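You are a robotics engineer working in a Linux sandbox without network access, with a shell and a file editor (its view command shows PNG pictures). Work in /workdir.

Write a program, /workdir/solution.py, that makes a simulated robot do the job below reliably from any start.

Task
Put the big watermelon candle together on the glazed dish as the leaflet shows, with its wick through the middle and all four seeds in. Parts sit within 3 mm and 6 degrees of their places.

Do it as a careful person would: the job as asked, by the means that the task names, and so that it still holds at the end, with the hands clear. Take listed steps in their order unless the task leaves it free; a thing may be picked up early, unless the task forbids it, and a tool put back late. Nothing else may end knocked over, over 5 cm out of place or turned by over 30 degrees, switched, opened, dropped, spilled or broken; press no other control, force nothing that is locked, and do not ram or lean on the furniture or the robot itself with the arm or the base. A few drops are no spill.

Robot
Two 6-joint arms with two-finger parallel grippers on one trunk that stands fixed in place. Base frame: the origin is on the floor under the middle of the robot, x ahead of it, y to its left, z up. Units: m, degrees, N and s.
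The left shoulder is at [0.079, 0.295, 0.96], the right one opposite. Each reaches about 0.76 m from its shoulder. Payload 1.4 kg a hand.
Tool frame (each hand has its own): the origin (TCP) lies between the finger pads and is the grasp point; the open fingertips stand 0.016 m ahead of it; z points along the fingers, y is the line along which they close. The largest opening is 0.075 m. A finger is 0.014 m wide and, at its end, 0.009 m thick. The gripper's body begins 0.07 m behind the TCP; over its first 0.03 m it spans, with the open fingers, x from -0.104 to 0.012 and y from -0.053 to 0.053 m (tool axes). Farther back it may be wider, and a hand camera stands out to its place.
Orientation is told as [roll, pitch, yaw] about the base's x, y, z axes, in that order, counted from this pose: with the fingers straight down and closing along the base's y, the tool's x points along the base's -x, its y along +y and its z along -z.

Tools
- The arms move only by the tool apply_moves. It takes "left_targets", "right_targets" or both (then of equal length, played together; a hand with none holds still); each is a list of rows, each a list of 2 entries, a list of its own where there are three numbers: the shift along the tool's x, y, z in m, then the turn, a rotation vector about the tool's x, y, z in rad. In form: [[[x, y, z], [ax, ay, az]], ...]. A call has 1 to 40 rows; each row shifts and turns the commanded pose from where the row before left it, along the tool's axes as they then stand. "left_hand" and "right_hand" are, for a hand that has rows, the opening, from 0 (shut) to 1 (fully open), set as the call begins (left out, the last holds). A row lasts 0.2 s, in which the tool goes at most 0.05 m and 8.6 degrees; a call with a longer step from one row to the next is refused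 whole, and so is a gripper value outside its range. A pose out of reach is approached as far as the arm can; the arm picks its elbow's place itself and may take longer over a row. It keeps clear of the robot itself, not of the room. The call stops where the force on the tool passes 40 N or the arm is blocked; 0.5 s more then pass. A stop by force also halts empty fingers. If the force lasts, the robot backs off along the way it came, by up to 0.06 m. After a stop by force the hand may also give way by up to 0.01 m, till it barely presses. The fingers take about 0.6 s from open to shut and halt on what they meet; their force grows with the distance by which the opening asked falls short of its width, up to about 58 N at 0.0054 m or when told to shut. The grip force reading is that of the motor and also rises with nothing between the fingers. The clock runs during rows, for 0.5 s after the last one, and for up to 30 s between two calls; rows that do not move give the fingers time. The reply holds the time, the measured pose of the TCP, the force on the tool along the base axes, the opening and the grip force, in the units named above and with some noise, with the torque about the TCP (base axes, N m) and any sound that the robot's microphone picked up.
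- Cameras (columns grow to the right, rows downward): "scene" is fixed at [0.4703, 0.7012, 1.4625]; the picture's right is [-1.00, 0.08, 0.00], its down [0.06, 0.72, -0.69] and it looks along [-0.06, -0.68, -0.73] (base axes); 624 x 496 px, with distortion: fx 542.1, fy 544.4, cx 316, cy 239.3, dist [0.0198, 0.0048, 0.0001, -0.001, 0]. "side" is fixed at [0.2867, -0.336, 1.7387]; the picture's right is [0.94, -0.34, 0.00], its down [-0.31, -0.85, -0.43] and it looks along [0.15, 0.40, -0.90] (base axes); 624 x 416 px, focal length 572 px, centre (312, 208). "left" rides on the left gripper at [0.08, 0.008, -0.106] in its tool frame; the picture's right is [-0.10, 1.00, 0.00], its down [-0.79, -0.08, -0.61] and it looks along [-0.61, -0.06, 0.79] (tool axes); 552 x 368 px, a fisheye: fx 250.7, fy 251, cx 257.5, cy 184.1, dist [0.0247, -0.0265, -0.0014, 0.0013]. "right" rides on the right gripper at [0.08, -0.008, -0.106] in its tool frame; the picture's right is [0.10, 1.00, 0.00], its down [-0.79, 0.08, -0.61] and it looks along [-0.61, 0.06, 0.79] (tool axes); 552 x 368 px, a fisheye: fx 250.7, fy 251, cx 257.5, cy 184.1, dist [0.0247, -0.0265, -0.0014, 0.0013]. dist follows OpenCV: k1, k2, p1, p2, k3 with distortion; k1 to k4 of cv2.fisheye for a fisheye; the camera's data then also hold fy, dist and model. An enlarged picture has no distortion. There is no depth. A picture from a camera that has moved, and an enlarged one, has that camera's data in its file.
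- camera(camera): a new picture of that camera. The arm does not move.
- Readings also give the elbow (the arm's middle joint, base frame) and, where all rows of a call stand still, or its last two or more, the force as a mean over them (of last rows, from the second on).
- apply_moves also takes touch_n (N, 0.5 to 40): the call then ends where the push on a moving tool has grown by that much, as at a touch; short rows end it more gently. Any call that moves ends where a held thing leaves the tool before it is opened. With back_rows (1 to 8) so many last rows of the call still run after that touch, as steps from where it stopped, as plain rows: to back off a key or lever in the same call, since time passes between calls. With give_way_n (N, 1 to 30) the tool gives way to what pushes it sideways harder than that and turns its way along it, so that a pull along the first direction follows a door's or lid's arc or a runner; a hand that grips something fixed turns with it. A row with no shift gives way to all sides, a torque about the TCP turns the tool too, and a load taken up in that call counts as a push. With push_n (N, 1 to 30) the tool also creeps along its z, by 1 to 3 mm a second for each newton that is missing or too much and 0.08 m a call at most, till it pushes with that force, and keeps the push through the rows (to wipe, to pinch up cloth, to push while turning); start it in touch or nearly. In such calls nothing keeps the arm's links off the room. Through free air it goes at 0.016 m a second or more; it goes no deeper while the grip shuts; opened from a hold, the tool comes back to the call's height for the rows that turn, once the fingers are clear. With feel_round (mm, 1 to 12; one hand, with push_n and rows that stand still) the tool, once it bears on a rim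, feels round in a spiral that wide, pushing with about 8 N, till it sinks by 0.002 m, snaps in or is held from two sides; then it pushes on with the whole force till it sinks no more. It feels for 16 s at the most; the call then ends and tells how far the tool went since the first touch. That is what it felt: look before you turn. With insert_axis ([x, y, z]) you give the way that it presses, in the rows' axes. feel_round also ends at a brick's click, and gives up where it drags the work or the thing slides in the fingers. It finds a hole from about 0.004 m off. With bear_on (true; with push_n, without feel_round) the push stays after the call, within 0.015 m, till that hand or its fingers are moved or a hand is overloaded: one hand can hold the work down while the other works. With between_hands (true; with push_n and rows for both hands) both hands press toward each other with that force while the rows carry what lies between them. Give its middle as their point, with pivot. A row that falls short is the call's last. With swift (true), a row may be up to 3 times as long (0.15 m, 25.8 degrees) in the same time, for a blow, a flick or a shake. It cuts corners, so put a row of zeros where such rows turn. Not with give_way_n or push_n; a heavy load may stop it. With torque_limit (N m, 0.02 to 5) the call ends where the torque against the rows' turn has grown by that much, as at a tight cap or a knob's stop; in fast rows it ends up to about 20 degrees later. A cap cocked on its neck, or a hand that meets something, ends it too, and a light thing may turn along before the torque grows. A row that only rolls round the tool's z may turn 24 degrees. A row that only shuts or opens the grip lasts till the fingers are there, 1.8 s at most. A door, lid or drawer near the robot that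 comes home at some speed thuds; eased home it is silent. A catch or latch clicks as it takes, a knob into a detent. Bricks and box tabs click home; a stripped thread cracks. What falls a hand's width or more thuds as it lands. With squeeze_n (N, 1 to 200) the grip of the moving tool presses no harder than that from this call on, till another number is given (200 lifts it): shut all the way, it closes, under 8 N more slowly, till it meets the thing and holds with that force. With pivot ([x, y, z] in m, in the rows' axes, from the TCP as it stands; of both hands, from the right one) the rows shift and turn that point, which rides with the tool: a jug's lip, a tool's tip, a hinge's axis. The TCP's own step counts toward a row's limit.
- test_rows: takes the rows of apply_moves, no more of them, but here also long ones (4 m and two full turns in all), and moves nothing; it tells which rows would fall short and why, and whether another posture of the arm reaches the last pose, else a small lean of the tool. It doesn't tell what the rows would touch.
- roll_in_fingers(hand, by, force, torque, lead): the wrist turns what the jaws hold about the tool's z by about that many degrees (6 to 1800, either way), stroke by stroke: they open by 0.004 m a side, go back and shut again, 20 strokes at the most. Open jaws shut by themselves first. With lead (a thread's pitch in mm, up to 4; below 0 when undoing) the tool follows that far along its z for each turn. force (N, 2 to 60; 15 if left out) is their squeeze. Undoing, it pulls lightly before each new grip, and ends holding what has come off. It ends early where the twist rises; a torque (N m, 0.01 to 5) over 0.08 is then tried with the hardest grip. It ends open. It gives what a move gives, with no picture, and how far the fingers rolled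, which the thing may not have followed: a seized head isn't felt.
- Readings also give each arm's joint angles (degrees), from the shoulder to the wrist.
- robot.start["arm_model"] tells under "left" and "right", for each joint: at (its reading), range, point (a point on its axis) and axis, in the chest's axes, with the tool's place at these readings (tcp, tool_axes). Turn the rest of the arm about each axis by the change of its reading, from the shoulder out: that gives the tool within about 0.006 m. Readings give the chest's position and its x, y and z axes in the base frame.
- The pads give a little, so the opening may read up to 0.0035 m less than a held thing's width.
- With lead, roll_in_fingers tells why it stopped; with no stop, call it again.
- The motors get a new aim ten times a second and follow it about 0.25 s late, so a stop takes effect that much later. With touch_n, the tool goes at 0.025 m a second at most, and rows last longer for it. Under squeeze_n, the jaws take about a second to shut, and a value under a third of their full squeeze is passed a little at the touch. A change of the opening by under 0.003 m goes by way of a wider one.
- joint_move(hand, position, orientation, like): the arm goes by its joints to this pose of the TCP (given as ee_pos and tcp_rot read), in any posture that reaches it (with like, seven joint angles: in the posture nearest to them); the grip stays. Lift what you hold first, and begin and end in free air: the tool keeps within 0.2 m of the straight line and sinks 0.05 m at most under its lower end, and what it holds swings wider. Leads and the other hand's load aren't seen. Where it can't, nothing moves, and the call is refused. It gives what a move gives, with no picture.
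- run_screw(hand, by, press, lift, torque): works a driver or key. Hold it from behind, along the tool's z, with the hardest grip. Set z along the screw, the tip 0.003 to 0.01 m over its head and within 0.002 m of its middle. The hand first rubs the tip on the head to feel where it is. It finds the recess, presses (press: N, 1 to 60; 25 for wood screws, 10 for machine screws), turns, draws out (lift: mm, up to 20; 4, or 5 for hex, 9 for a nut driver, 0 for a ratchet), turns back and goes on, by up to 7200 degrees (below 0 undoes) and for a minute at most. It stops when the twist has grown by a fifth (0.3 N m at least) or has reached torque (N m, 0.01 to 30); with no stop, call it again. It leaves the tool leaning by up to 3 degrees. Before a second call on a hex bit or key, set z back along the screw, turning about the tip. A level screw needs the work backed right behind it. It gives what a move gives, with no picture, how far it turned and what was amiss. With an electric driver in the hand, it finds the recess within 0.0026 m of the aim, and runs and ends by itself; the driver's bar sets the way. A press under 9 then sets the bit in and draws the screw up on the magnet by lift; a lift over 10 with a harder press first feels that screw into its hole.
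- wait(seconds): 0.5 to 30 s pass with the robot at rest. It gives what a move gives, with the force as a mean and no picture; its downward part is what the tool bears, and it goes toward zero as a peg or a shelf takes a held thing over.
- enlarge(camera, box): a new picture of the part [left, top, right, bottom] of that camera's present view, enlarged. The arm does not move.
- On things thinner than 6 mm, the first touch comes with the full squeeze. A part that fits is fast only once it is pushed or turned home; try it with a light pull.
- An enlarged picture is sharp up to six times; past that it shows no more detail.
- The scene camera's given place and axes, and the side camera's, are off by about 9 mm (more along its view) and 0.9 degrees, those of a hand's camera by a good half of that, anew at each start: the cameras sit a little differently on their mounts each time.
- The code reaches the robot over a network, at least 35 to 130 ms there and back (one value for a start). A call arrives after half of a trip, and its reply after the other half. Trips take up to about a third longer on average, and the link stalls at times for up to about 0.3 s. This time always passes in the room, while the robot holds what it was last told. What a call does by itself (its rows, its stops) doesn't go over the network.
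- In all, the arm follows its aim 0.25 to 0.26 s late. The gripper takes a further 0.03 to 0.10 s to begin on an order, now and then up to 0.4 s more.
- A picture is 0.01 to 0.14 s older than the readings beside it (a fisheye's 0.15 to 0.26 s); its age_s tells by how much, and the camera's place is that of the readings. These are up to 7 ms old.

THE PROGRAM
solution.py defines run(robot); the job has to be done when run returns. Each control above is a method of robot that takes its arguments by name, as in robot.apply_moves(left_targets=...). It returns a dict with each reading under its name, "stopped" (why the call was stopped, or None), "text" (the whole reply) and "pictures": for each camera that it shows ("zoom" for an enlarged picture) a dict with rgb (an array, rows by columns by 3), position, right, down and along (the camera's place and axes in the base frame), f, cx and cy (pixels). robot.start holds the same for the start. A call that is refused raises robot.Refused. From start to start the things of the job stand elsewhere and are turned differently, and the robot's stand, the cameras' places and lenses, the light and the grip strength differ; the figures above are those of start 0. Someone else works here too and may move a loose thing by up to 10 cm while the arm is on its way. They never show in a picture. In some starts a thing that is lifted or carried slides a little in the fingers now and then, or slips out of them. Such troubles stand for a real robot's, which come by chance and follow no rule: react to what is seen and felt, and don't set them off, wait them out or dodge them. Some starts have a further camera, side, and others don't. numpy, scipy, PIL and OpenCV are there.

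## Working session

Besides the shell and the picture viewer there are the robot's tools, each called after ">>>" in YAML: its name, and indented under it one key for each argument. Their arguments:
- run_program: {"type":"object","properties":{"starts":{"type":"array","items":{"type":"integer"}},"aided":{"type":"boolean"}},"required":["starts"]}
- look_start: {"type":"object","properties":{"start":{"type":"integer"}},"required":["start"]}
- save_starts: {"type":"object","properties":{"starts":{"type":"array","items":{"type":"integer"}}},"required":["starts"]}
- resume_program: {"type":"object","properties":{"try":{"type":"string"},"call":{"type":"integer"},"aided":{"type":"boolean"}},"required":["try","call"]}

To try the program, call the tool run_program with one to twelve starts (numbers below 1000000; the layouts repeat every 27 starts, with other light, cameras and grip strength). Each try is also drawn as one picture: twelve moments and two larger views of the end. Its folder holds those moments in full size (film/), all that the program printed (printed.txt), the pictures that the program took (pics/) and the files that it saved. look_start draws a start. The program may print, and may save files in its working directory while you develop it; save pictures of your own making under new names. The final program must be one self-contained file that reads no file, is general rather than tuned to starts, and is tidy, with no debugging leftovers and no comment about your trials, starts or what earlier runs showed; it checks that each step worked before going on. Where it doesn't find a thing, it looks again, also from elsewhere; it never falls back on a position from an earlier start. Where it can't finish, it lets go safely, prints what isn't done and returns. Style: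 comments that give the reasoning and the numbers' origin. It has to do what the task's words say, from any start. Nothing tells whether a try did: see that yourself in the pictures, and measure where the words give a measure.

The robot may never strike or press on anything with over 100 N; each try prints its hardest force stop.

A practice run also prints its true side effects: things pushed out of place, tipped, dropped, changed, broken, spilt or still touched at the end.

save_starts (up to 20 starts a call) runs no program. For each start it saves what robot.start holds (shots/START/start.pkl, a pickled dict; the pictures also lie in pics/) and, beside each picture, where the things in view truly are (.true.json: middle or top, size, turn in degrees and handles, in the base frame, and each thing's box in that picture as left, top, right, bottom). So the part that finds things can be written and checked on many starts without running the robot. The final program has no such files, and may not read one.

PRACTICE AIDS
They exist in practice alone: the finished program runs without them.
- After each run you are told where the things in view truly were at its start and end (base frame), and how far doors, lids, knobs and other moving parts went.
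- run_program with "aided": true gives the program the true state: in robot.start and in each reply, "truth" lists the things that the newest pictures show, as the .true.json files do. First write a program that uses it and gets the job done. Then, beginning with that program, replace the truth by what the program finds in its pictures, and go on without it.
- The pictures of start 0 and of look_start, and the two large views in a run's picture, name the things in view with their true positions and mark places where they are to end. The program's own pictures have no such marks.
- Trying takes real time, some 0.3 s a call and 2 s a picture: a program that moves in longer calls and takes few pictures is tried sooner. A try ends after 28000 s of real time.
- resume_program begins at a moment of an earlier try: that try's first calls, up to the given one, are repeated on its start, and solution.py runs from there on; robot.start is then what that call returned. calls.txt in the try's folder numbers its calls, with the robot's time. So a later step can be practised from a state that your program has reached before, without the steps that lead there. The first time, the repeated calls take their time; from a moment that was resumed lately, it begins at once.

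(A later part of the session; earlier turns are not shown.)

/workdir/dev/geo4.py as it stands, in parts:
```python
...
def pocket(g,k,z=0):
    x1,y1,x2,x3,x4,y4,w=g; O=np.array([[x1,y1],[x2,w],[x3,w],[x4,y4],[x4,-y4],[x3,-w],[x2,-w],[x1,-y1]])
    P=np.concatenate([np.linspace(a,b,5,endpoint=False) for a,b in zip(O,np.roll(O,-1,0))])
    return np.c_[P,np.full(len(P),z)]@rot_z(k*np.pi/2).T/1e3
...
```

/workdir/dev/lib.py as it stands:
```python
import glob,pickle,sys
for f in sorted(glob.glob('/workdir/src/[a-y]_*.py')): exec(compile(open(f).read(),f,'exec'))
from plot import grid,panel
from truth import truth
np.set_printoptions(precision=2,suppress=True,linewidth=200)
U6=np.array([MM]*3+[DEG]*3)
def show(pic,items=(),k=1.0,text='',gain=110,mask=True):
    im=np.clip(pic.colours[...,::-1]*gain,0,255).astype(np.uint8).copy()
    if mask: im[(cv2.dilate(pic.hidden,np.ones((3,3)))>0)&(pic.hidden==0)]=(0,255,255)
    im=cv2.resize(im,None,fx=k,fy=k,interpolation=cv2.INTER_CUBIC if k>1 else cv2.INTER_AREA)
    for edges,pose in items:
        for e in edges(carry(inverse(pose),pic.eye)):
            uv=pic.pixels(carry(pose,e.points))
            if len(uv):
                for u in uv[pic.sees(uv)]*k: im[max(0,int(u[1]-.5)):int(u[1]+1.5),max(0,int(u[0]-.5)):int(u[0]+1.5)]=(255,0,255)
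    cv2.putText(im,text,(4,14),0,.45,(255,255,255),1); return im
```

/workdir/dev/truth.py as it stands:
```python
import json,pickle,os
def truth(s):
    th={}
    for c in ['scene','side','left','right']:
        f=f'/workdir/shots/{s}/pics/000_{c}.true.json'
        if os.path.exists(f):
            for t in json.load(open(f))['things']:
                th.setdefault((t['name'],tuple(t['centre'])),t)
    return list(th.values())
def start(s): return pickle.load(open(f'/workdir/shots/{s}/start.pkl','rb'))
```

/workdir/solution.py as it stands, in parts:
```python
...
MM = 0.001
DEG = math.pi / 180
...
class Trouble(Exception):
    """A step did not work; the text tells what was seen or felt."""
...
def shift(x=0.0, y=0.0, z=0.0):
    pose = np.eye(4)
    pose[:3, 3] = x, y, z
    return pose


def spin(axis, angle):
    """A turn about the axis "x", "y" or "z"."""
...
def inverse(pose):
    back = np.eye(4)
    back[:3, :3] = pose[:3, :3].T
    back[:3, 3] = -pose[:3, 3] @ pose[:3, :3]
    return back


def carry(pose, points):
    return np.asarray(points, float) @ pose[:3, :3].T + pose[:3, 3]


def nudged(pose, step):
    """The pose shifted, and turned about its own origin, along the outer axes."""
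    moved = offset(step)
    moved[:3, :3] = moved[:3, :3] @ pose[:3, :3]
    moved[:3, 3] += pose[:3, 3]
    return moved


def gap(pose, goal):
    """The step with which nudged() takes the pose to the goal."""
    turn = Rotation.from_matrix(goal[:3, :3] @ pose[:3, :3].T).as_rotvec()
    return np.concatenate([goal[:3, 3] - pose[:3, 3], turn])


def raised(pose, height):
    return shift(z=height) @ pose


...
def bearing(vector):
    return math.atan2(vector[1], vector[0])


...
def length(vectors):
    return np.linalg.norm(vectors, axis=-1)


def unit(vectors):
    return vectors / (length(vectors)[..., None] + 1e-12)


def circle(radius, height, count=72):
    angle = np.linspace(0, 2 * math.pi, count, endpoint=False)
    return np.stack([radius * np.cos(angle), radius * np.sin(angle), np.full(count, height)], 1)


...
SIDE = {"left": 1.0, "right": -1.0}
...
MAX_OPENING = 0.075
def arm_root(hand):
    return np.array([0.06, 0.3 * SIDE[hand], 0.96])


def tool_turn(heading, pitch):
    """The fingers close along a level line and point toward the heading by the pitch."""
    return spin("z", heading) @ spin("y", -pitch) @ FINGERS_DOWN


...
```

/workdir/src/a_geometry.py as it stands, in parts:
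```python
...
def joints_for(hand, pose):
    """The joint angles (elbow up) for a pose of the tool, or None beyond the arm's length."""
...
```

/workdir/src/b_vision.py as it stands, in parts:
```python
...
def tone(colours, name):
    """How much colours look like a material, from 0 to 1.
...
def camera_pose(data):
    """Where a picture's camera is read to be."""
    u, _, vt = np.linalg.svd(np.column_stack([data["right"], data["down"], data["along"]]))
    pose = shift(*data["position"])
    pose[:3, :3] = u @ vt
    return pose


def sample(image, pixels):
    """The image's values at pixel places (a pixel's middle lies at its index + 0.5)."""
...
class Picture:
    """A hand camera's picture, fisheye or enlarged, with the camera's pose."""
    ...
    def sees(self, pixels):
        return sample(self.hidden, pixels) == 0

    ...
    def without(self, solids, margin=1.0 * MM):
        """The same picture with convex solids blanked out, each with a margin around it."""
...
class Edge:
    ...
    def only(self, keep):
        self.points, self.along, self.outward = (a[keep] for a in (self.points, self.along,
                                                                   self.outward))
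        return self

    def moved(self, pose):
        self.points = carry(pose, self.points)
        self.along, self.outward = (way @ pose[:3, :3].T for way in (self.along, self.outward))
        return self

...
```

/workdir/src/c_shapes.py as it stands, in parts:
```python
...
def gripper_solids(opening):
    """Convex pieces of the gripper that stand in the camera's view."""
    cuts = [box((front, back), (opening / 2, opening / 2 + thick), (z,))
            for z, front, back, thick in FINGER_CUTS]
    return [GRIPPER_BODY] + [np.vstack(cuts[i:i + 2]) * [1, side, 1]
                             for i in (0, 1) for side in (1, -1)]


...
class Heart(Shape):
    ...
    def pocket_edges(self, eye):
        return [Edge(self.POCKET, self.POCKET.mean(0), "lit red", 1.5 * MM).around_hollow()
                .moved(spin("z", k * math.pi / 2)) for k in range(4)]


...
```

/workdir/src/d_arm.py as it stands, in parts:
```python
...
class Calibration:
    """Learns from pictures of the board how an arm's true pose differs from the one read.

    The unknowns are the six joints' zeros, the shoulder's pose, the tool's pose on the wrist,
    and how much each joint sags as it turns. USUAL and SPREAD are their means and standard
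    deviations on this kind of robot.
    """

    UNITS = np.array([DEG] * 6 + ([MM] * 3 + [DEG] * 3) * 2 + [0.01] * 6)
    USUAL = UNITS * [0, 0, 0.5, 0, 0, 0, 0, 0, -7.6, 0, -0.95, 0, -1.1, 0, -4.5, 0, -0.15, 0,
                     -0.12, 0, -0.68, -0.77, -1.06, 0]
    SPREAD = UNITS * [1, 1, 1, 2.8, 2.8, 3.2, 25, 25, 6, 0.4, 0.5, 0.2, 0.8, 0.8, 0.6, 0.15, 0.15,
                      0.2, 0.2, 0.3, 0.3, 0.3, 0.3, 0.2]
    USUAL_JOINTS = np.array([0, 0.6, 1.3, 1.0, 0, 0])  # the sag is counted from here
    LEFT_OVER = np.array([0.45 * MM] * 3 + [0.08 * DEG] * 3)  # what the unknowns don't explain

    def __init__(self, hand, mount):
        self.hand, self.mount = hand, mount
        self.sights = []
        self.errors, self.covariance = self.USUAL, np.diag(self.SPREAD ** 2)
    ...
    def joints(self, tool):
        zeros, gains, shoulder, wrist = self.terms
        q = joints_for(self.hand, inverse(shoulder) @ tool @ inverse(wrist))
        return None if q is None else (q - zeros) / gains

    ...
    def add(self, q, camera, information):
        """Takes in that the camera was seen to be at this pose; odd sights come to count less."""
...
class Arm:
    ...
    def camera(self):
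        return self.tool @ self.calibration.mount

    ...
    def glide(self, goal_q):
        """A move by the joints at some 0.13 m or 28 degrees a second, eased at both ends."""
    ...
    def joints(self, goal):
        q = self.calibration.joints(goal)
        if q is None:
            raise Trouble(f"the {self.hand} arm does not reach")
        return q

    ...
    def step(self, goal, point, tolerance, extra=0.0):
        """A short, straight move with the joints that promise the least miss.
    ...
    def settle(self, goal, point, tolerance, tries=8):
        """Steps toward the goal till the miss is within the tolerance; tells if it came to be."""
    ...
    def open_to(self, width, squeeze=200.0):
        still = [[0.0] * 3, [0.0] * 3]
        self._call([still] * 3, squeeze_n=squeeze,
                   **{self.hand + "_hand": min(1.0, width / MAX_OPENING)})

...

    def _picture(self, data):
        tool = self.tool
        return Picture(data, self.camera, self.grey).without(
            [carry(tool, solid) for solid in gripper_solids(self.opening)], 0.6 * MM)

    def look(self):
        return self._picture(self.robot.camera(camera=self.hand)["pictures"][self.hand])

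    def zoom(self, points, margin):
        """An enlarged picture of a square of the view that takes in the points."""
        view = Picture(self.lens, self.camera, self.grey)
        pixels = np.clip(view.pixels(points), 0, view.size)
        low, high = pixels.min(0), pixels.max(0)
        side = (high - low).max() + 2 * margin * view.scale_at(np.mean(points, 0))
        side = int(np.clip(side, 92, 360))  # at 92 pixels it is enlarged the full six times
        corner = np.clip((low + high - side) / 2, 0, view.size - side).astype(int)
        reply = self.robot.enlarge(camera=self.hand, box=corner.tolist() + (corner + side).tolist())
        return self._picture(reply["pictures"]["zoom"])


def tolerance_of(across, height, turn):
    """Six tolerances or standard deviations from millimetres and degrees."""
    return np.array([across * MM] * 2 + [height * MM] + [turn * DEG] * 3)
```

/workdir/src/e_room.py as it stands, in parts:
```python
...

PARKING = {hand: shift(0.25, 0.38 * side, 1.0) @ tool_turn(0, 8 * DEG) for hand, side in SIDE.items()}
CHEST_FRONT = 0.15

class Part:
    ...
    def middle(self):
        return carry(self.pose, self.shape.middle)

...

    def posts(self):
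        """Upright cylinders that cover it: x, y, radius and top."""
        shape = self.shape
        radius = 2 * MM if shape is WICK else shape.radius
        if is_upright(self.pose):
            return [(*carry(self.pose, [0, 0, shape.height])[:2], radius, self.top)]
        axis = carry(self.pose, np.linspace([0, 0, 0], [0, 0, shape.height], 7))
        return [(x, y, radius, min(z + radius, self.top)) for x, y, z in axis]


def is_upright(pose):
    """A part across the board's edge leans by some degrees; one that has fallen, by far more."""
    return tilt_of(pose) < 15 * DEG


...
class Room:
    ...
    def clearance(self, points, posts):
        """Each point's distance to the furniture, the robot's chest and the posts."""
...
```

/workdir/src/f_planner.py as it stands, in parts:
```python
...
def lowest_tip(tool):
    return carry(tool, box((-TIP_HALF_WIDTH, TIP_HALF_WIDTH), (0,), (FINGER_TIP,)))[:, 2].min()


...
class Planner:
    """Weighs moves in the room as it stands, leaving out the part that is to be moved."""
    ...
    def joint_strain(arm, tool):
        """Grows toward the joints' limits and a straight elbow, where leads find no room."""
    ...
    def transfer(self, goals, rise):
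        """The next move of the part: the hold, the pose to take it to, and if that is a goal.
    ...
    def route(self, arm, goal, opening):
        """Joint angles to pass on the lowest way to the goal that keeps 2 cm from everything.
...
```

```bash
cd /workdir/src && cat > g_eyes.py <<'E'
# ---------------------------------------------------------------------------------------------
# Measuring with the hands' cameras
# ---------------------------------------------------------------------------------------------

def level_grid(xs, ys, height, cell):
    x, y = np.meshgrid(np.arange(*xs, cell), np.arange(*ys, cell), indexing="ij")
    return np.stack([x, y, np.full_like(x, height)], -1)


def disc_mean(values, weights, inner, outer):
    """The weighted mean over a ring round each cell (radii in cells), and the share weighed."""
    steps = np.arange(-int(outer), int(outer) + 1)
    radius = np.hypot(steps[:, None], steps)
    kernel = ((radius >= inner) & (radius <= outer)).astype(np.float32)
    total, share = (cv2.filter2D(image.astype(np.float32), -1, kernel / kernel.sum(),
                                 borderType=cv2.BORDER_CONSTANT)
                    for image in (values * weights, weights))
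    return total / np.maximum(share, 1e-3), share


def spot_dish(picture):
    """Roughly where a picture shows the dish: a teal disc of its size with no teal round it."""
    cell = 4 * MM
    grid = level_grid((0.12, 0.72), (-0.40, 0.45), BOARD_TOP + 0.015, cell)
    pixels = picture.pixels(grid)
    teal, seen = tone(sample(picture.colours, pixels), "teal"), picture.sees(pixels)
    inside, share = disc_mean(teal, seen, 0, DISH.radius / cell)
    around = disc_mean(teal, seen, 1.15 * DISH.radius / cell, 1.5 * DISH.radius / cell)[0]
    score = (inside - 2 * around) * np.minimum(1, share / 0.6)
    return grid.reshape(-1, 3)[score.argmax()] if score.max() > 0.45 else None


def covariance_along(frame, spread):
    turn = np.kron(np.eye(2), frame[:3, :3])
    return turn @ np.diag(np.square(spread)) @ turn.T


class Eyes:
    def __init__(self, room):
        self.room = room

    # Calibration

    def find_mount(self, arm):
        """The open fingers show how the camera sits on the hand."""
        tips = np.vstack([FINGER_LINE * [1, side, 1] + [0, side * MAX_OPENING / 2, 0]
                          for side in (1, -1)])[[1, 4, 7, 9, 12, 15]]
        picture = arm.zoom(carry(arm.tool, tips), 8 * MM, masked=False)
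        picture.pose = arm.calibration.mount
        fit = Fit([picture], finger_edges, np.eye(4), tolerance_of(4, 4, 0.4), 12 * MM)
        if fit.support > 0.6:
            arm.calibration.mount = inverse(fit.pose) @ arm.calibration.mount
        return fit.support > 0.6

    def find_grey(self, arm, picture):
        """Takes the board's colour as the measure for this camera's colours."""
        pixels = picture.pixels(level_grid((-0.12, 0.12), (-0.3, 0.3), 0, 0.01) + self.room.board)
        grey = np.median(sample(picture.colours, pixels[picture.sees(pixels)]), 0)
        arm.grey, picture.colours = arm.grey * grey, picture.colours / grey.astype(np.float32)

    def take_bearings(self, arm, picture, links):
        """Finds the camera from the landmarks in a wide picture, and calibrates the arm by it."""
        room, calibration = self.room, arm.calibration
        picture.pose = calibration.tool(links) @ calibration.mount
        doubt = calibration.doubt(links)
        # The landmarks are moved in place of the camera, in a frame that has it at its origin.
        frame = shift(*picture.eye)

        def edges(eye):
            return [edge.moved(inverse(frame) @ pose)
                    for pose, edges_of in ((room.dish.pose, DISH.edges), (shift(*room.board), board_edges))
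                    for edge in edges_of(carry(inverse(pose) @ frame, eye))]

        guesses = [frame]
        if not calibration.sights:
            # Readings may be off by 6 degrees. The dish gives two of the angles; try the third.
            dish = spot_dish(picture)
            if dish is None:
                return False
            known, seen = unit(room.dish.middle - picture.eye), unit(dish - picture.eye)
            guesses = [nudged(nudged(frame, [0, 0, 0, *np.cross(known, seen)]), [0, 0, 0, *seen * turn])
                       for turn in np.array([0, -4, 4, -8, 8]) * DEG]
        # Three standard deviations of the camera's turn, at the usual 0.3 m, and some more.
        reach = min(0.03, 0.9 * math.sqrt(np.trace(doubt[3:, 3:])) + 3 * MM)
        view = picture.without([part.solid for part in room.parts if part is not room.dish])
        fit = max((Fit([view], edges, guess, doubt, reach) for guess in guesses),
                  key=lambda fit: fit.support)
        if fit.seen < 40 or fit.support < (0.6 if calibration.sights else 0.7):
            return False
        picture.pose = frame @ inverse(fit.pose) @ picture.pose
        calibration.add(links, picture.pose, fit.information)
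        return True

    # Parts

    def unhidden(self, picture, part):
        """The picture without the other parts that may stand in front of this one."""
        solids = []
        for other in self.room.parts:
            solid = other.solid
            if other.base is not None:  # only what stands out of its base
                solid[:, 2] = np.maximum(solid[:, 2], other.base.top)
            if other is not part and other is not self.room.dish and (
                    solid[:, 2].min() > part.middle[2] or other.top > part.pose[2, 3] + 8 * MM
                    and length(other.middle - picture.eye) < length(part.middle - picture.eye)
                    and not part.is_in(other)):
                solids.append(solid)
            elif part is self.room.dish and other is not part:
                solids.append(solid)
        return picture.without(solids)

    def fit(self, part, pictures, spread, reach, guess=None, pockets=False):
        """Fits a part to pictures, starting from where it is believed to be."""
        shape = part.shape
        sunk = -math.inf if part.base is None else part.base.top - part.pose[2, 3] + 1.5 * MM

        def edges(eye):
            found = shape.edges(eye) + (shape.pocket_edges(eye) if pockets else [])
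            return [edge.only(edge.points[:, 2] > sunk) for edge in found]

        return Fit([self.unhidden(picture, part) for picture in pictures], edges,
                   part.pose if guess is None else guess, spread, reach)

    @staticmethod
    def pocket_turn(picture, heart):
        """The heart's pose, turned so that its four pockets lie where the picture is darkest."""
        points = np.stack([circle(radius * MM, HEART.height) for radius in (17, 19, 21, 23)])
        pixels = picture.pixels(carry(heart, points))
        red, seen = sample(picture.colours, pixels)[..., 0], picture.sees(pixels)
        waves = np.exp(4j * np.arctan2(points[..., 1], points[..., 0]))[seen]
        return heart @ spin("z", np.angle(np.sum((red[seen].mean() - red[seen]) * waves)) / 4)


E
cat > h_hands.py <<'E'
# ---------------------------------------------------------------------------------------------
# Taking and putting
# ---------------------------------------------------------------------------------------------

TIPS = (0, 0, FINGER_TIP)
SQUEEZE = {RIND: 25, PITH: 25, WICK: 10, HEART: 25, SEED: 12}


class Hands:
    def __init__(self, room, arms, eyes):
        self.room, self.arms, self.eyes = room, arms, eyes

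    def go(self, arm, goal):
        """Takes an arm to a pose in free air; the other arm first gets out of its way."""
        for other in self.arms:
            if other is not arm and length(gap(other.tool, PARKING[other.hand])[:3]) > 0.06:
                self._travel(other, PARKING[other.hand])
        self._travel(arm, goal)

    def _travel(self, arm, goal):
        for q in Planner(self.room, self.arms, arm.held).route(arm, goal, arm.opening):
            arm.glide(q)

    def _refit(self, part, pictures, across, reach, what):
        """Measures again a part that stands or lies still."""
        spread = tolerance_of(across, 0.6, 0.5 if is_upright(part.pose) else 4)
        spread[5] = 8 * DEG
        fit = self.eyes.fit(part, pictures, spread, reach)
        if part.shape is HEART and is_upright(part.pose) and fit.support > 0.6:
            fit = self.eyes.fit(part, pictures, spread, 2 * MM, pockets=True,
                                guess=self.eyes.pocket_turn(self.eyes.unhidden(pictures[-1], part), fit.pose))
        if fit.support < 0.55:
            raise Trouble(f"the {part.shape.name} is not where it was {what}")
        part.pose = fit.pose

    def take(self, part, hold):
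        arm = hold.arm
        arm.open_to(hold.opening)
        rise = part.top + HOVER - lowest_tip(part.pose @ hold.grip)
        self.go(arm, raised(part.pose @ hold.grip, rise))
        self.eyes.take_bearings(arm, arm.look(), arm.links)
        pictures = [arm.zoom(part.solid, 8 * MM)]
        self._refit(part, pictures, 4, 5 * MM, "seen")
        arm.settle(raised(part.pose @ hold.grip, rise), TIPS, tolerance_of(2.5, 6, 2))
        arm.settle(part.pose @ hold.grip, TIPS, tolerance_of(1.5, 1.2, 2))
        pictures.append(arm.zoom(part.solid, 6 * MM))
        self._refit(part, pictures, 2, 2 * MM, "when the fingers came down")
        arm.settle(part.pose @ hold.grip, TIPS, tolerance_of(2, 1.5, 2.5))
        arm.open_to(0, SQUEEZE[part.shape])
        if not max(0.3 * MM, hold.width - 4.5 * MM) < arm.opening < hold.width + 2 * MM:
            raise Trouble(f"the fingers shut to {arm.opening / MM:.1f} mm on the {part.shape.name}")
        # The pads centre and square the part; along them it stays as it was seen.
        pad = shift(0, 0, 12.5 * MM)
        off = gap(pad, inverse(arm.tool) @ part.pose @ hold.grip @ pad) * [1, 0, 1, 0, 1, 0]
        arm.held, arm.in_hand = part, nudged(pad, off) @ inverse(hold.grip @ pad)
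        part.base = None
        arm.rise(0.02)
        self._check_held(arm, arm.zoom(carry(arm.tool @ arm.in_hand, part.shape.solid), 5 * MM))

    def _check_held(self, arm, picture):
        """Measures how the part lies in the fingers, in which it may slide and swing."""
        part = arm.held
        part.pose = arm.tool @ arm.in_hand
        fit = self.eyes.fit(part, [picture], covariance_along(
            arm.tool, np.array([1.5, 0.7, 1.5, 1.5, 3, 1.5]) * np.repeat([MM, DEG], 3)), 3 * MM)
        if fit.support < 0.4:
            raise Trouble(f"the {part.shape.name} is not in the fingers as it was")
        part.pose = fit.pose
        arm.in_hand = inverse(arm.tool) @ fit.pose

    def put(self, arm, end, rise, base=None):
        part = arm.held
        self.go(arm, raised(end, rise) @ inverse(arm.in_hand))
        on_base = None if base is None else inverse(base.pose) @ end
        for height in (rise, min(rise, 10 * MM)):
            foot = arm.in_hand[:3, 3]
            arm.settle(raised(end, height) @ inverse(arm.in_hand), foot, tolerance_of(1.0, 2.5, 1.5))
            part.pose = arm.tool @ arm.in_hand
            picture = arm.zoom(np.vstack([part.solid] + ([base.solid] if base else [])), 3 * MM)
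            self._check_held(arm, picture)
            if base is None:
                break
            self._refit(base, [picture], 3, 4 * MM, "put")
            end = base.pose @ on_base
            arm.settle(raised(end, height) @ inverse(arm.in_hand), foot, tolerance_of(0.7, 2.5, 1.5))
        goal = end @ inverse(arm.in_hand)
        for press in (1.5, 4):
            arm.step(raised(goal, -press * MM), foot, tolerance_of(0.7, 2, 1.5))
            part.pose = arm.tool @ arm.in_hand
            print(f"  down {gap(end, part.pose) / tolerance_of(1, 1, 1)}")
        self.let_go(arm)
        part.pose, part.base = end, base

    def let_go(self, arm):
        part = arm.held
        arm.open_to(arm.opening + 2 * LET_GO + 1 * MM)
        arm.held = None
        arm.rise(part.top + HOVER - lowest_tip(arm.tool))


E
python3 - <<'E'
s=open('d_arm.py').read()
s=s.replace('''    def _picture(self, data):
        tool = self.tool
        return Picture(data, self.camera, self.grey).without(
            [carry(tool, solid) for solid in gripper_solids(self.opening)], 0.6 * MM)
''','''    def _picture(self, data, masked=True):
        solids = gripper_solids(self.opening) if masked else []
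        return Picture(data, self.camera, self.grey).without(
            [carry(self.tool, solid) for solid in solids], 0.6 * MM)
''').replace('def zoom(self, points, margin):','def zoom(self, points, margin, masked=True):').replace('self._picture(reply["pictures"]["zoom"])','self._picture(reply["pictures"]["zoom"], masked)')
open('d_arm.py','w').write(s)
s=open('e_room.py').read()
s=s.replace('''    def posts(self):
        """Upright''','''    def is_in(self, other):
        return self.base is not None and (self.base is other or self.base.is_in(other))

    def posts(self):
        """Upright''')
open('e_room.py','w').write(s)
E
cat > i_job.py <<'E'
# ---------------------------------------------------------------------------------------------
# The job
# ---------------------------------------------------------------------------------------------

# Poses from which the left hand looks the table over; the right hand's are their mirror images.
# From the dish: x, y, the height, the heading and the pitch. They turn every joint well, as the
# calibration needs, and see each place from several sides.
SURVEY = [(-0.09, 0.14, 0.95, -25, 5), (-0.03, 0.10, 0.90, 0, 0), (-0.01, 0.03, 0.87, -95, 12),
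          (0.09, 0.06, 0.88, -20, 25), (0.0, 0.06, 0.87, 40, 18), (0.06, 0.26, 0.88, 0, 20),
          (0.03, 0.27, 0.87, 75, 5), (-0.05, 0.30, 0.89, -65, 10), (-0.05, 0.27, 0.90, 0, -5)]


class Job:
    def __init__(self, robot):
        self.robot = robot
        self.arms = [Arm(robot, hand) for hand in SIDE]
        for arm in self.arms:
            arm.open_to(MAX_OPENING)
            arm.glide(arm.joints(PARKING[arm.hand]))
        scene = robot.camera(camera="scene")["pictures"]["scene"]
        dish = spot_dish(Picture(scene, camera_pose(scene), 135.0))
        self.room = Room(np.array([dish[0], dish[1], BOARD_TOP]) - DISH_ON_BOARD)
        self.eyes = Eyes(self.room)
        self.hands = Hands(self.room, self.arms, self.eyes)

    def survey_poses(self, arm):
        side, planner = SIDE[arm.hand], Planner(self.room, self.arms)
        for x, y, z, heading, pitch in SURVEY:
            place = self.room.board + DISH_ON_BOARD + [x, side * y, z - BOARD_TOP]
            inward = unit((arm_root(arm.hand) - place) * [1, 1, 0])
            for pull, more in sorted(itertools.product(np.arange(0, 0.2, 0.01), (0, 8, 16)),
                                     key=lambda pair: pair[0] + 0.004 * pair[1]):
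                tool = shift(*place + pull * inward) @ tool_turn(side * heading * DEG, (pitch + more) * DEG)
                if planner.joint_strain(arm, tool) < 2 and planner.clearance(arm, tool, MAX_OPENING) > 0.04:
                    yield tool
                    break

    def survey(self):
        pictures = []
        for arm in self.arms:
            waiting, mounted = [], False
            for tool in self.survey_poses(arm):
                self.hands.go(arm, tool)
                if not mounted:
                    self.eyes.find_grey(arm, arm.look())
                    mounted = self.eyes.find_mount(arm)
                    if not mounted:
                        continue
                waiting.append((arm.look(), arm.links))
                if self.eyes.take_bearings(arm, *waiting[-1]):
                    pictures.append(waiting.pop()[0])
            pictures += [picture for picture, links in waiting
                         if self.eyes.take_bearings(arm, picture, links)]
            print(arm.hand, len(arm.calibration.sights), (arm.calibration.errors / Calibration.UNITS)[:9].round(1))
            if len(arm.calibration.sights) < 5:
                raise Trouble(f"the {arm.hand} camera does not make out the board")
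        return pictures

    def goals(self, shape, base):
        if shape is SEED:
            pockets = [base.pose @ spin("z", k * math.pi / 2) @ shift(HEART.POCKET_RADIUS, 0, SEED.seat)
                       @ spin("z", math.pi) for k in range(4)]
            taken = [part.pose[:3, 3] for part in self.room.parts if part.base is base]
            free = [(pocket, 0.0) for pocket in pockets
                    if all(length(pocket[:3, 3] - seed) > 0.01 for seed in taken)]
            return lambda pose: free
        seat = shift(*carry(base.pose, [0, 0, shape.seat]))
        return lambda pose: [(seat @ spin("z", bearing(pose[:, 0]) + turn), 0.0) for turn in HEADINGS]

    def mount(self, part, base):
        shape = part.shape
        tallest = max(other.top for other in self.room.parts
                      if other is base or shape is HEART and other.base is base)
        rise = tallest - base.pose[2, 3] - shape.seat + 7 * MM
        for _ in range(4):
            hold, end, final = Planner(self.room, self.arms, part).transfer(self.goals(shape, base), rise)
            self.hands.take(part, hold)
            if final:
                self.hands.put(hold.arm, end, rise, base)
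                return
            self.hands.put(hold.arm, end, HOVER)


E
cat > ../dev/hooks.py <<'E'

# ---- development hooks ----
import pickle, time, sys, traceback
np.set_printoptions(precision=1, suppress=True, linewidth=200)
FITS = []; CALLS = [0]; TRUTH = {}
class Spy:
    def __init__(s, r): s.r = r; s.start = r.start; s.Refused = r.Refused; s.log = open("calls.log", "w")
    def __getattr__(s, name):
        def f(**kw):
            CALLS[0] += 1; out = getattr(s.r, name)(**kw)
            if out.get("truth") and out.get("pictures"): TRUTH["now"] = out["truth"]; TRUTH.setdefault("all", []).extend(out["truth"])
            h = "left" if "left_targets" in kw else "right"
            s.log.write(f"{CALLS[0]} {name} {sys._getframe(1).f_code.co_name}<{'<'.join(x.name for x in traceback.extract_stack()[-3:-8:-1])} " + (f"{h} n={len(kw[h + '_targets'])} t={out['time']} p={out[h + '_ee_pos']} F={out[h + '_force']} w={out[h + '_gripper_width']} g={out[h + '_grip_force']} {out['stopped'] or ''} {out.get('sound') or out.get('sounds') or ''}" if name == "apply_moves" else "") + "\n"); s.log.flush()
            return out
        return f
def overlay(pic, items, text):
    im = np.clip(pic.colours[..., ::-1] * 125, 0, 255).astype(np.uint8).copy()
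    im[(cv2.dilate(pic.hidden, np.ones((3, 3))) > 0) & (pic.hidden == 0)] = (0, 200, 200)
    for edges, pose, col in items:
        for e in edges(carry(inverse(pose), pic.eye)):
            if len(e.points):
                uv = pic.pixels(carry(pose, e.points))
                for u in uv[pic.sees(uv)]: im[max(0, int(u[1] - .5)):int(u[1] + 1.5), max(0, int(u[0] - .5)):int(u[0] + 1.5)] = col
    cv2.putText(im, text, (4, 16), 0, .5, (0, 0, 0), 3); cv2.putText(im, text, (4, 16), 0, .5, (255, 255, 255), 1); return im
_fit_init = Fit.__init__
FL = open("fits.log", "w")
def _spy_fit(self, pictures, edges, guess, spread, reach):
    _fit_init(self, pictures, edges, guess, spread, reach)
    st = [x.name for x in traceback.extract_stack()[-2:-6:-1]]; fr = sys._getframe(1).f_locals; name = fr["shape"].name if "shape" in fr else ""
    FITS.append(1); tag = f"{CALLS[0]:04d}_{len(FITS):04d}_{name}_{st[1]}"
    FL.write(f"{tag} {st[2]} sup {self.support:.2f} n {self.seen} moved {gap(guess, self.pose) / tolerance_of(1, 1, 1)} at {self.pose[:3, 3] / MM}\n"); FL.flush()
    if name and not QUIET[0]:
        cv2.imwrite(f"fit_{tag}.jpg", overlay(pictures[-1], [(edges, guess, (255, 200, 0)), (edges, self.pose, (255, 0, 255))], f"{tag} {self.support:.2f}"))
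        pickle.dump(dict(pics=[pack(p) for p in pictures], guess=guess, spread=spread, reach=reach, pose=self.pose, name=name, truth=TRUTH.get("now")), open(f"fit_{tag}.pkl", "wb"))
QUIET = [False]
def pack(p): return dict(p.__dict__, colours=cv2.imencode(".png", np.clip(p.colours * 100 + .5, 0, 255).astype(np.uint8))[1], hidden=cv2.imencode(".png", p.hidden)[1])
Fit.__init__ = _spy_fit
E
cat > ../dev/run_aided.py <<'E'
def run(robot):
    job = Job(Spy(robot)); room = job.room
    pictures = job.survey()
    pickle.dump(dict(pics=[pack(p) for p in pictures], board=room.board, truth=TRUTH["all"]), open("survey.pkl", "wb"))
    SH = {'rind': RIND, 'pith': PITH, 'heart': HEART, 'wick': WICK, 'seed': SEED}
    T = {(t["name"], tuple(t["centre"])): t for t in TRUTH["all"]}.values()
    d = room.dish.pose[:3, 3] - [t["centre"] for t in T if "dish" in t["name"]][0]; d[2] = 0; print("frame", d / MM)
    for t in T:
        for k, sh in SH.items():
            if k in t["name"]: room.parts.append(Part(sh, shift(*t["centre"] + d) @ spin("z", t["yaw"] * DEG) @ shift(z=-sh.height / 2)))
    base = room.dish
    for sh in (RIND, PITH, WICK, HEART, SEED, SEED, SEED, SEED):
        part = [p for p in room.parts if p.shape is sh and p.base is None][0]; print(sh.name, CALLS[0])
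        job.mount(part, base)
        arm = max(job.arms, key=lambda a: length(gap(a.tool, PARKING[a.hand])[:3])); arm.rise(.015); pic = arm.zoom(np.vstack([part.solid, base.solid]), 3 * MM)
        job.eyes.fit(part, [pic], tolerance_of(2, 2, 3), 4 * MM)
        print("  ", [(t["centre"], t["yaw"], t["tilt"]) for t in TRUTH["now"] if sh.name in t["name"] and length(t["centre"] + d - part.middle) < .03], (part.middle - d) / MM)
        if sh in (RIND, PITH, HEART): base = part
    for arm in job.arms: job.hands.go(arm, PARKING[arm.hand])
E
cd ..; cat > dev/build.sh <<'E'
#!/bin/sh
# build.sh [dev run file]: solution.py from the modules, with the hooks if a run file is given
cd /workdir
if [ -n "$1" ]; then cat src/[a-y]_*.py dev/hooks.py dev/$1 > solution.py; else cat src/*.py > solution.py; fi
python3 -m py_compile solution.py && wc -l solution.py
E
chmod +x dev/build.sh; dev/build.sh run_aided.py; cd dev; python3 -c "
from lib import *
from truth import start
for s in range(27):
    sc=start(s)['pictures']['scene']; d=spot_dish(Picture(sc,camera_pose(sc),135.)); D=[t['centre'] for t in truth(s) if 'dish' in t['name']]
    print(s,None if d is None or not D else ((d-D[0])[:2]/MM).round(),end='; ')
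"
```

```text
1567 solution.py
0 [-5. -4.]; 1 [ 7. 16.]; 2 None; 3 [11. -4.]; 4 [-21.  24.]; 5 [ -3. -12.]; 6 [19.  0.]; 7 [ -3. -14.]; 8 [ 13. -32.]; 9 [-7.  2.]; 10 None; 11 None; 12 [-1. 10.]; 13 [  5. -26.]; 14 [ 3. 12.]; 15 [-9. 10.]; 16 [-21.  -8.]; 17 [-7. 34.]; 18 [-21. -14.]; 19 [ 15. -44.]; 20 [-7. 10.]; 21 [-21.  24.]; 22 [-9. -6.]; 23 [-13.  12.]; 24 [ 29. -26.]; 25 [  7. -38.]; 26 [ 5. 22.]; 
```

```bash
cd /workdir/src && python3 - <<'E'
s=open('g_eyes.py').read()
a=s.index("            # Readings may be off by 6 degrees."); b=s.index("        # Three standard deviations")
s=s[:a]+'''            # Readings may be off by 6 degrees. Start from the likeliest pose that brings the dish
            # to where it is seen, and from others along the three ways that then stay most open.
            dish = spot_dish(picture)
            if dish is None:
                return False
            known, seen = room.dish.middle - picture.eye, unit(dish - picture.eye)
            across = np.linalg.svd(seen[None])[2][1:]
            slopes = np.hstack([across, np.cross(known, across)])
            gain = doubt @ slopes.T @ np.linalg.inv(slopes @ doubt @ slopes.T + np.eye(2) * 1e-5)
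            likeliest = -gain @ across @ known
            variances, ways = np.linalg.eigh((doubt - gain @ slopes @ doubt)[3:, 3:])
            guesses = [nudged(frame, likeliest)] + [
                nudged(frame, likeliest + side * np.append(np.cross(known, turn), turn))
                for turn in (ways * np.sqrt(variances)).T for side in (1.4, -1.4)]
'''+s[b:]
open('g_eyes.py','w').write(s)
s=open('d_arm.py').read()
s=s.replace("3.2, 25, 25, 6,","3.2, 18, 18, 6,")
open('d_arm.py','w').write(s)
s=open('i_job.py').read()
a=s.index('        scene = robot.camera'); b=s.index("    def survey_poses")
s=s[:a]+'''        self.room = Room(self.find_board())
        self.eyes = Eyes(self.room)
        self.hands = Hands(self.room, self.arms, self.eyes)

    def find_board(self):
        """The board's middle, by the dish on it, seen from high over anything on the table."""
        for (x, y, z, heading), arm in itertools.product(OVERLOOK, self.arms):
            side = SIDE[arm.hand]
            arm.glide(arm.joints(shift(x, side * y, z) @ tool_turn(side * heading * DEG, 5 * DEG)))
            picture = arm.look()
            dish = spot_dish(picture)
            if dish is not None:
                room = Room(np.array([dish[0], dish[1], BOARD_TOP]) - DISH_ON_BOARD)
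                Eyes(room).find_grey(arm, picture)
                if Eyes(room).take_bearings(arm, picture, arm.links):
                    # The shoulder's seeming shift is the board's; the calibration starts anew.
                    board = room.board - np.append(arm.calibration.errors[6:8], 0)
                    arm.calibration = Calibration(arm.hand, arm.calibration.mount)
                    return board
            arm.glide(arm.joints(PARKING[arm.hand]))
        raise Trouble("the dish and its board are not to be seen")

'''+s[b:]
s=s.replace('''# Poses from which the left hand looks the table over; the right hand's are their mirror images.
''','''# Poses from which the left hand looks; the right hand's are their mirror images.
OVERLOOK = [(0.33, 0.17, 0.95, -25), (0.30, 0.10, 0.97, 0), (0.36, 0.14, 0.97, -60)]
''')
open('i_job.py','w').write(s)
E
cd ../dev; cat > cal6.py <<'E'
from lib import *
import time
class FA: pass
for s in (0,3,8,9,11,14,16,22,23):
    L=pickle.load(open(f'/workdir/runs/011_start{s}/log.pkl','rb'))
    D=np.array([t for e in L for t in e.get('truth') or [] if 'dish' in t['name']][0]['centre'])
    for h in ('left','right'):
        E=[e for e in L if e['hand']==h and e['tag']=='cal']; a=FA(); a.hand=h; a.calibration=Calibration(h,E[0]['mount']); a.grey=np.full(3,135.); out=[]
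        def pic(e):
            q=joints_for(h,camera_pose(e['pic'])@inverse(e['mount'])); T=a.calibration.tool(q)
            return Picture(e['pic'],T@a.calibration.mount,a.grey).without([carry(T,x) for x in gripper_solids(.075)],.6*MM),q
        p,q=pic(E[0]); d=spot_dish(p); room=Room(np.array([d[0],d[1],BOARD_TOP])-DISH_ON_BOARD); ey=Eyes(room); ey.find_grey(a,p); t0=time.time(); ok=ey.take_bearings(a,p,q)
        board=room.board-np.append(a.calibration.errors[6:8],0); room=Room(board); ey=Eyes(room); firsts=[]
        for e in E:
            a.calibration=Calibration(h,E[0]['mount']); firsts.append(int(ey.take_bearings(a,*pic(e))))
        print(s,h[0],ok,((d-D)[:2]/MM).round(),((board+DISH_ON_BOARD-D)[:2]/MM).round(),firsts,round(time.time()-t0,1))
E
OMP_NUM_THREADS=1 python3 cal6.py
```

```text
0 l True [ 23. -16.] [-8.  5.] [1, 1, 1, 1, 1, 1, 0, 1, 1] 8.2Traceback (most recent call last):
  File "/workdir/dev/cal6.py", line 12, in <module>
    p,q=pic(E[0]); d=spot_dish(p); room=Room(np.array([d[0],d[1],BOARD_TOP])-DISH_ON_BOARD); ey=Eyes(room); ey.find_grey(a,p); t0=time.time(); ok=ey.take_bearings(a,p,q)
                                                       ~^^^
TypeError: 'NoneType' object is not subscriptable
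```

```bash
cd /workdir/dev; sed -i 's/p,q=pic(E\[0\]); d=spot_dish(p);/p,q=[pic(e) for e in E if spot_dish(pic(e)[0]) is not None][0]; d=spot_dish(p);/' cal6.py; OMP_NUM_THREADS=1 python3 cal6.py
```

```text
0 l True [ 23. -16.] [-8.  5.] [1, 1, 1, 1, 1, 1, 0, 1, 1] 9.5
0 r True [ 3. 16.] [-6. -1.] [0, 1, 1, 1, 1, 1, 0, 1, 1] 7.9
3 l True [-9.  8.] [6. 6.] [1, 1, 1, 1, 1, 1, 0, 1, 1] 7.5
3 r True [ 7. 40.] [-7. -4.] [1, 1, 1, 1, 1, 1, 0, 1, 1] 6.8
8 l True [ 17. -20.] [-9. -8.] [1, 1, 1, 1, 1, 1, 0, 1, 1] 6.8
8 r True [-7. -4.] [ 2. -3.] [1, 1, 1, 1, 1, 1, 0, 1, 1] 6.4
9 l True [-7.  2.] [-2.  9.] [1, 1, 1, 1, 1, 1, 0, 1, 1] 7.7
9 r True [21. 10.] [-7.  1.] [1, 1, 1, 1, 1, 1, 0, 1, 1] 6.1
11 l True [ 3. -2.] [-5. -3.] [1, 1, 1, 1, 1, 1, 0, 1, 1] 6.5
11 r True [23. 26.] [-13.   3.] [1, 1, 1, 1, 1, 1, 0, 1, 1] 6.8
14 l True [-5. 20.] [13. -3.] [1, 1, 1, 1, 1, 1, 0, 1, 1] 6.1
14 r True [ -1. -20.] [ 7. -9.] [1, 1, 1, 1, 1, 1, 0, 1, 1] 6.7
16 l True [ 31. -28.] [-10.   3.] [1, 1, 1, 1, 1, 1, 0, 1, 1] 8.4
16 r True [27. 24.] [-10.  -3.] [1, 1, 1, 1, 1, 1, 0, 1, 1] 7.8
22 l True [ -1. -10.] [-0. -8.] [1, 1, 1, 1, 1, 1, 0, 1, 1] 7.5
22 r True [ 3. -6.] [-4. -1.] [1, 1, 1, 1, 1, 1, 0, 1, 1] 7.4
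23 l True [  3. -12.] [-5. -4.] [1, 1, 1, 1, 1, 1, 0, 1, 1] 6.0
23 r True [  3. -12.] [0. 3.] [1, 1, 1, 1, 1, 1, 0, 1, 1] 7.1
```

```bash
cd /workdir && dev/build.sh run_aided.py
```

```text
1591 solution.py
```

>>> run_program:
  starts: [1,4]
  aided: true

```text
start 1: the program crashed; ended at 52 s after 24 calls; force stops 0; side effects: none; picture: runs/012_start1/film.png
truly, at the start (base frame, m): wax rind shell middle [0.512, 0.333, 0.761], turned 52.0 degrees; wax pith shell middle [0.389, 0.228, 0.763], turned 1.0 degrees; short wick middle [0.447, -0.022, 0.773], turned 68.0 degrees; wax melon heart middle [0.533, 0.001, 0.766], turned 59.0 degrees; wax seed middle [0.47, -0.087, 0.747], turned -99.0 degrees; wax seed middle [0.512, -0.116, 0.747], turned 144.0 degrees; wax seed middle [0.346, -0.166, 0.747], turned 10.0 degrees; wax seed middle [0.307, -0.213, 0.747], turned -77.0 degrees; glazed candle dish middle [0.385, 0.08, 0.749], turned -90.0 degrees; melon board middle [0.435, 0.08, 0.737], turned -90.0 degrees
truly, at the end (base frame, m): wax rind shell middle [0.512, 0.333, 0.761], turned 52.0 degrees; wax pith shell middle [0.389, 0.228, 0.763], turned 1.0 degrees; short wick middle [0.447, -0.022, 0.773], turned 68.0 degrees; wax melon heart middle [0.533, 0.001, 0.766], turned 59.0 degrees; wax seed middle [0.47, -0.087, 0.747], turned -99.0 degrees; wax seed middle [0.512, -0.116, 0.747], turned 144.0 degrees; wax seed middle [0.346, -0.166, 0.747], turned 10.0 degrees; wax seed middle [0.307, -0.213, 0.747], turned -77.0 degrees; glazed candle dish middle [0.385, 0.08, 0.749], turned -90.0 degrees; melon board middle [0.435, 0.08, 0.737], turned -90.0 degrees
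left 8 [ 0.3  0.1  0.5  0.1 -1.7  1.7 -3.1 -0.6 -8.2]
Traceback (most recent call last):
  File "solution.py", line 1575, in run
    pictures = job.survey()
  File "solution.py", line 1495, in survey
    self.hands.go(arm, tool)
    ~~~~~~~~~~~~~^^^^^^^^^^^
  File "solution.py", line 1352, in go
    self._travel(other, PARKING[other.hand])
    ~~~~~~~~~~~~^^^^^^^^^^^^^^^^^^^^^^^^^^^^
  File "solution.py", line 1356, in _travel
    for q in Planner(self.room, self.arms, arm.held).route(arm, goal, arm.opening):
             ~~~~~~~~~~~~~~~~~~~~~~~~~~~~~~~~~~~~~~~~~~~~~^^^^^^^^^^^^^^^^^^^^^^^^
  File "solution.py", line 1193, in route
    raise Trouble(f"there is no free way for the {arm.hand} arm")
<run_path>.Trouble: there is no free way for the left arm

start 4: the program crashed; ended at 54 s after 24 calls; force stops 0; side effects: none; picture: runs/012_start4/film.png
truly, at the start (base frame, m): wax rind shell middle [0.539, 0.325, 0.761], turned -54.0 degrees; wax pith shell middle [0.368, 0.327, 0.763], turned 36.0 degrees; short wick middle [0.323, 0.229, 0.773], turned 36.0 degrees; wax melon heart middle [0.543, 0.181, 0.766], turned 119.0 degrees; wax seed middle [0.564, 0.116, 0.747], turned -78.0 degrees; wax seed middle [0.5, -0.028, 0.747], turned -173.0 degrees; wax seed middle [0.332, -0.149, 0.747], turned -127.0 degrees; wax seed middle [0.419, -0.217, 0.747], turned 6.0 degrees; glazed candle dish middle [0.385, 0.08, 0.749], turned -90.0 degrees; melon board middle [0.435, 0.08, 0.737], turned -90.0 degrees
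truly, at the end (base frame, m): wax rind shell middle [0.539, 0.325, 0.761], turned -54.0 degrees; wax pith shell middle [0.368, 0.327, 0.763], turned 36.0 degrees; short wick middle [0.323, 0.229, 0.773], turned 36.0 degrees; wax melon heart middle [0.543, 0.181, 0.766], turned 119.0 degrees; wax seed middle [0.564, 0.116, 0.747], turned -78.0 degrees; wax seed middle [0.5, -0.028, 0.747], turned -173.0 degrees; wax seed middle [0.332, -0.149, 0.747], turned -127.0 degrees; wax seed middle [0.419, -0.217, 0.747], turned 6.0 degrees; glazed candle dish middle [0.385, 0.08, 0.749], turned -90.0 degrees; melon board middle [0.435, 0.08, 0.737], turned -90.0 degrees
left 8 [-0.9  0.3  0.8  3.   3.1 -2.9  3.6  5.4 -9.5]
Traceback (most recent call last):
  File "solution.py", line 1575, in run
    pictures = job.survey()
  File "solution.py", line 1495, in survey
    self.hands.go(arm, tool)
    ~~~~~~~~~~~~~^^^^^^^^^^^
  File "solution.py", line 1352, in go
    self._travel(other, PARKING[other.hand])
    ~~~~~~~~~~~~^^^^^^^^^^^^^^^^^^^^^^^^^^^^
  File "solution.py", line 1356, in _travel
    for q in Planner(self.room, self.arms, arm.held).route(arm, goal, arm.opening):
             ~~~~~~~~~~~~~~~~~~~~~~~~~~~~~~~~~~~~~~~~~~~~~^^^^^^^^^^^^^^^^^^^^^^^^
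  File "solution.py", line 1193, in route
    raise Trouble(f"there is no free way for the {arm.hand} arm")
<run_path>.Trouble: there is no free way for the left arm
```

```bash
cd /workdir && sed -i 's/shift(0.25, 0.38 \* side, 1.0)/shift(0.28, 0.38 * side, 1.0)/; s/CHEST_FRONT = 0.15/CHEST_FRONT = 0.11/' src/e_room.py && cat >> dev/hooks.py <<'E'
def guarded(f):
    def run(robot):
        try: f(robot)
        except Exception as e:
            print("EXC", repr(e), "at call", CALLS[0], "<".join(f"{x.name}:{x.lineno}" for x in traceback.extract_tb(e.__traceback__)[::-1][:6]))
    return run
E
sed -i 's/^def run(robot):/@guarded\ndef run(robot):/' dev/run_aided.py; dev/build.sh run_aided.py
```

```text
1598 solution.py
```

>>> run_program:
  starts: [1]
  aided: true

```text
start 1: the program ran to its end; ended at 136 s after 66 calls; force stops 0; side effects: melon rind is still touched; picture: runs/013_start1/film.png
truly, at the start (base frame, m): wax rind shell middle [0.512, 0.333, 0.761], turned 52.0 degrees; wax pith shell middle [0.389, 0.228, 0.763], turned 1.0 degrees; short wick middle [0.447, -0.022, 0.773], turned 68.0 degrees; wax melon heart middle [0.533, 0.001, 0.766], turned 59.0 degrees; wax seed middle [0.47, -0.087, 0.747], turned -99.0 degrees; wax seed middle [0.512, -0.116, 0.747], turned 144.0 degrees; wax seed middle [0.346, -0.166, 0.747], turned 10.0 degrees; wax seed middle [0.307, -0.213, 0.747], turned -77.0 degrees; glazed candle dish middle [0.385, 0.08, 0.749], turned -90.0 degrees; melon board middle [0.435, 0.08, 0.737], turned -90.0 degrees
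truly, at the end (base frame, m): wax rind shell middle [0.512, 0.335, 0.761], turned 53.0 degrees; wax pith shell middle [0.389, 0.228, 0.763], turned 1.0 degrees; short wick middle [0.447, -0.022, 0.773], turned 68.0 degrees; wax melon heart middle [0.533, 0.001, 0.766], turned 59.0 degrees; wax seed middle [0.47, -0.087, 0.747], turned -99.0 degrees; wax seed middle [0.512, -0.116, 0.747], turned 144.0 degrees; wax seed middle [0.346, -0.166, 0.747], turned 10.0 degrees; wax seed middle [0.307, -0.213, 0.747], turned -77.0 degrees; melon board middle [0.435, 0.08, 0.737], turned -90.0 degrees; glazed candle dish middle [0.385, 0.08, 0.749], turned -90.0 degrees; melon leaflet middle [0.707, 0.096, 0.863], turned -91.0 degrees
left 9 [ 0.4  0.4  0.7 -0.3 -1.7  1.7 -3.3  0.4 -6. ]
right 9 [ 0.5  0.3  0.8  0.1 -1.2  0.8 -0.9 -0.  -6.4]
frame [-3.6 -2.4  0. ]
rind 47
EXC Trouble('the fingers shut to 9.5 mm on the rind') at call 66 take:1386<mount:1529<run:1593<run:1575
```

```bash
cd /workdir/runs/013_start1; ls | head -30; tail -20 calls.log | cut -c1-220; tail -4 fits.log; cat > /workdir/dev/m.py <<'E'
import sys,glob,cv2
from plot import grid
cols=int(sys.argv[1]); k=float(sys.argv[2]); fs=[f for a in sys.argv[3:] for f in sorted(glob.glob(a))]
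grid([cv2.resize(cv2.imread(f),None,fx=k,fy=k,interpolation=cv2.INTER_AREA) for f in fs],cols,'/tmp/m.png')
E
python3 /workdir/dev/m.py 3 1 'fit_*.jpg'
```

```text
calls.log
calls.txt
film
film.png
fit_0053_0041_rind__refit.jpg
fit_0053_0041_rind__refit.pkl
fit_0063_0042_rind__refit.jpg
fit_0063_0042_rind__refit.pkl
fits.log
pics
printed.txt
solution.py
survey.pkl
47 camera look<survey<run<run<<module><_run_code 
48 apply_moves _call<open_to<take<mount<run<run left n=3 t=106.5 p=[0.2817, 0.3839, 1.0022] F=[-0.8, -0.4, 0.4] w=0.0228 g=0.0  
49 apply_moves _call<_command<follow<glide<_travel<go right n=14 t=109.8 p=[0.2832, -0.3794, 1.0026] F=[-0.7, 0.5, 0.4] w=0.075 g=0.2  
50 apply_moves _call<_command<follow<glide<_travel<go left n=17 t=114.0 p=[0.5022, 0.3742, 0.8272] F=[3.1, 0.9, 1.2] w=0.0228 g=0.0  
51 apply_moves _call<_command<follow<glide<_travel<go left n=6 t=115.7 p=[0.5017, 0.3743, 0.8114] F=[1.0, 0.2, 0.2] w=0.0228 g=0.0  
52 camera look<take<mount<run<run<<module> 
53 enlarge zoom<take<mount<run<run<<module> 
54 apply_moves _call<_command<follow<step<settle<take left n=5 t=117.8 p=[0.4987, 0.3732, 0.8118] F=[0.6, 0.6, -0.5] w=0.0228 g=0.1  
55 apply_moves _call<_command<follow<step<settle<take left n=8 t=120.1 p=[0.5001, 0.3738, 0.7893] F=[-3.9, 0.0, -0.7] w=0.0228 g=0.1  
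56 apply_moves _call<_command<follow<step<settle<take left n=5 t=121.6 p=[0.5004, 0.3738, 0.7895] F=[0.6, 0.1, 0.2] w=0.0228 g=0.0  
57 apply_moves _call<_command<follow<step<settle<take left n=5 t=123.2 p=[0.5001, 0.3735, 0.7895] F=[-4.0, -0.7, -0.4] w=0.0228 g=0.0  
58 apply_moves _call<_command<follow<step<settle<take left n=5 t=124.8 p=[0.5003, 0.3735, 0.7896] F=[-2.9, -0.7, -0.5] w=0.0228 g=0.0  
59 apply_moves _call<_command<follow<step<settle<take left n=5 t=126.4 p=[0.4967, 0.3726, 0.7867] F=[-1.0, 0.5, 0.0] w=0.0228 g=0.2  
60 apply_moves _call<_command<follow<step<settle<take left n=5 t=128.0 p=[0.5032, 0.3733, 0.7911] F=[-0.5, -0.1, 0.6] w=0.0228 g=0.0  
61 apply_moves _call<_command<follow<step<settle<take left n=5 t=129.6 p=[0.5025, 0.3729, 0.7906] F=[1.9, -0.6, 0.6] w=0.0228 g=0.1  
62 apply_moves _call<_command<follow<step<settle<take left n=5 t=131.2 p=[0.5026, 0.3727, 0.7905] F=[3.9, -0.1, 0.5] w=0.0228 g=0.1  
63 enlarge zoom<take<mount<run<run<<module> 
64 apply_moves _call<_command<follow<step<settle<take left n=5 t=133.0 p=[0.5025, 0.3728, 0.7903] F=[-0.3, -0.8, 0.2] w=0.0228 g=0.0  
65 apply_moves _call<_command<follow<step<settle<take left n=5 t=134.6 p=[0.5009, 0.3728, 0.7883] F=[-0.5, 0.3, -1.7] w=0.0228 g=0.2  
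66 apply_moves _call<open_to<take<mount<run<run left n=3 t=136.4 p=[0.5008, 0.3732, 0.7885] F=[-2.4, -0.5, 0.8] w=0.0095 g=28.9  
0047_0039__take_bearings survey sup 0.91 n 313 moved [-0.3  0.1  0.2 -0.   0.1  0.1] at [ 268.3 -200.8 1006.6]
0052_0040__take_bearings take sup 1.00 n 63 moved [ 0.3  0.   0.3 -0.1 -0.   0.1] at [422.2 360.6 914.7]
0053_0041_rind__refit take sup 0.78 n 88 moved [-0.  -0.8  0.6 -0.  -0.1  0.9] at [508.3 329.8 739.6]
0063_0042_rind__refit take sup 0.70 n 172 moved [ 0.7 -0.1 -0.6 -0.3 -0.2  0.1] at [509.  329.7 739. ]
```

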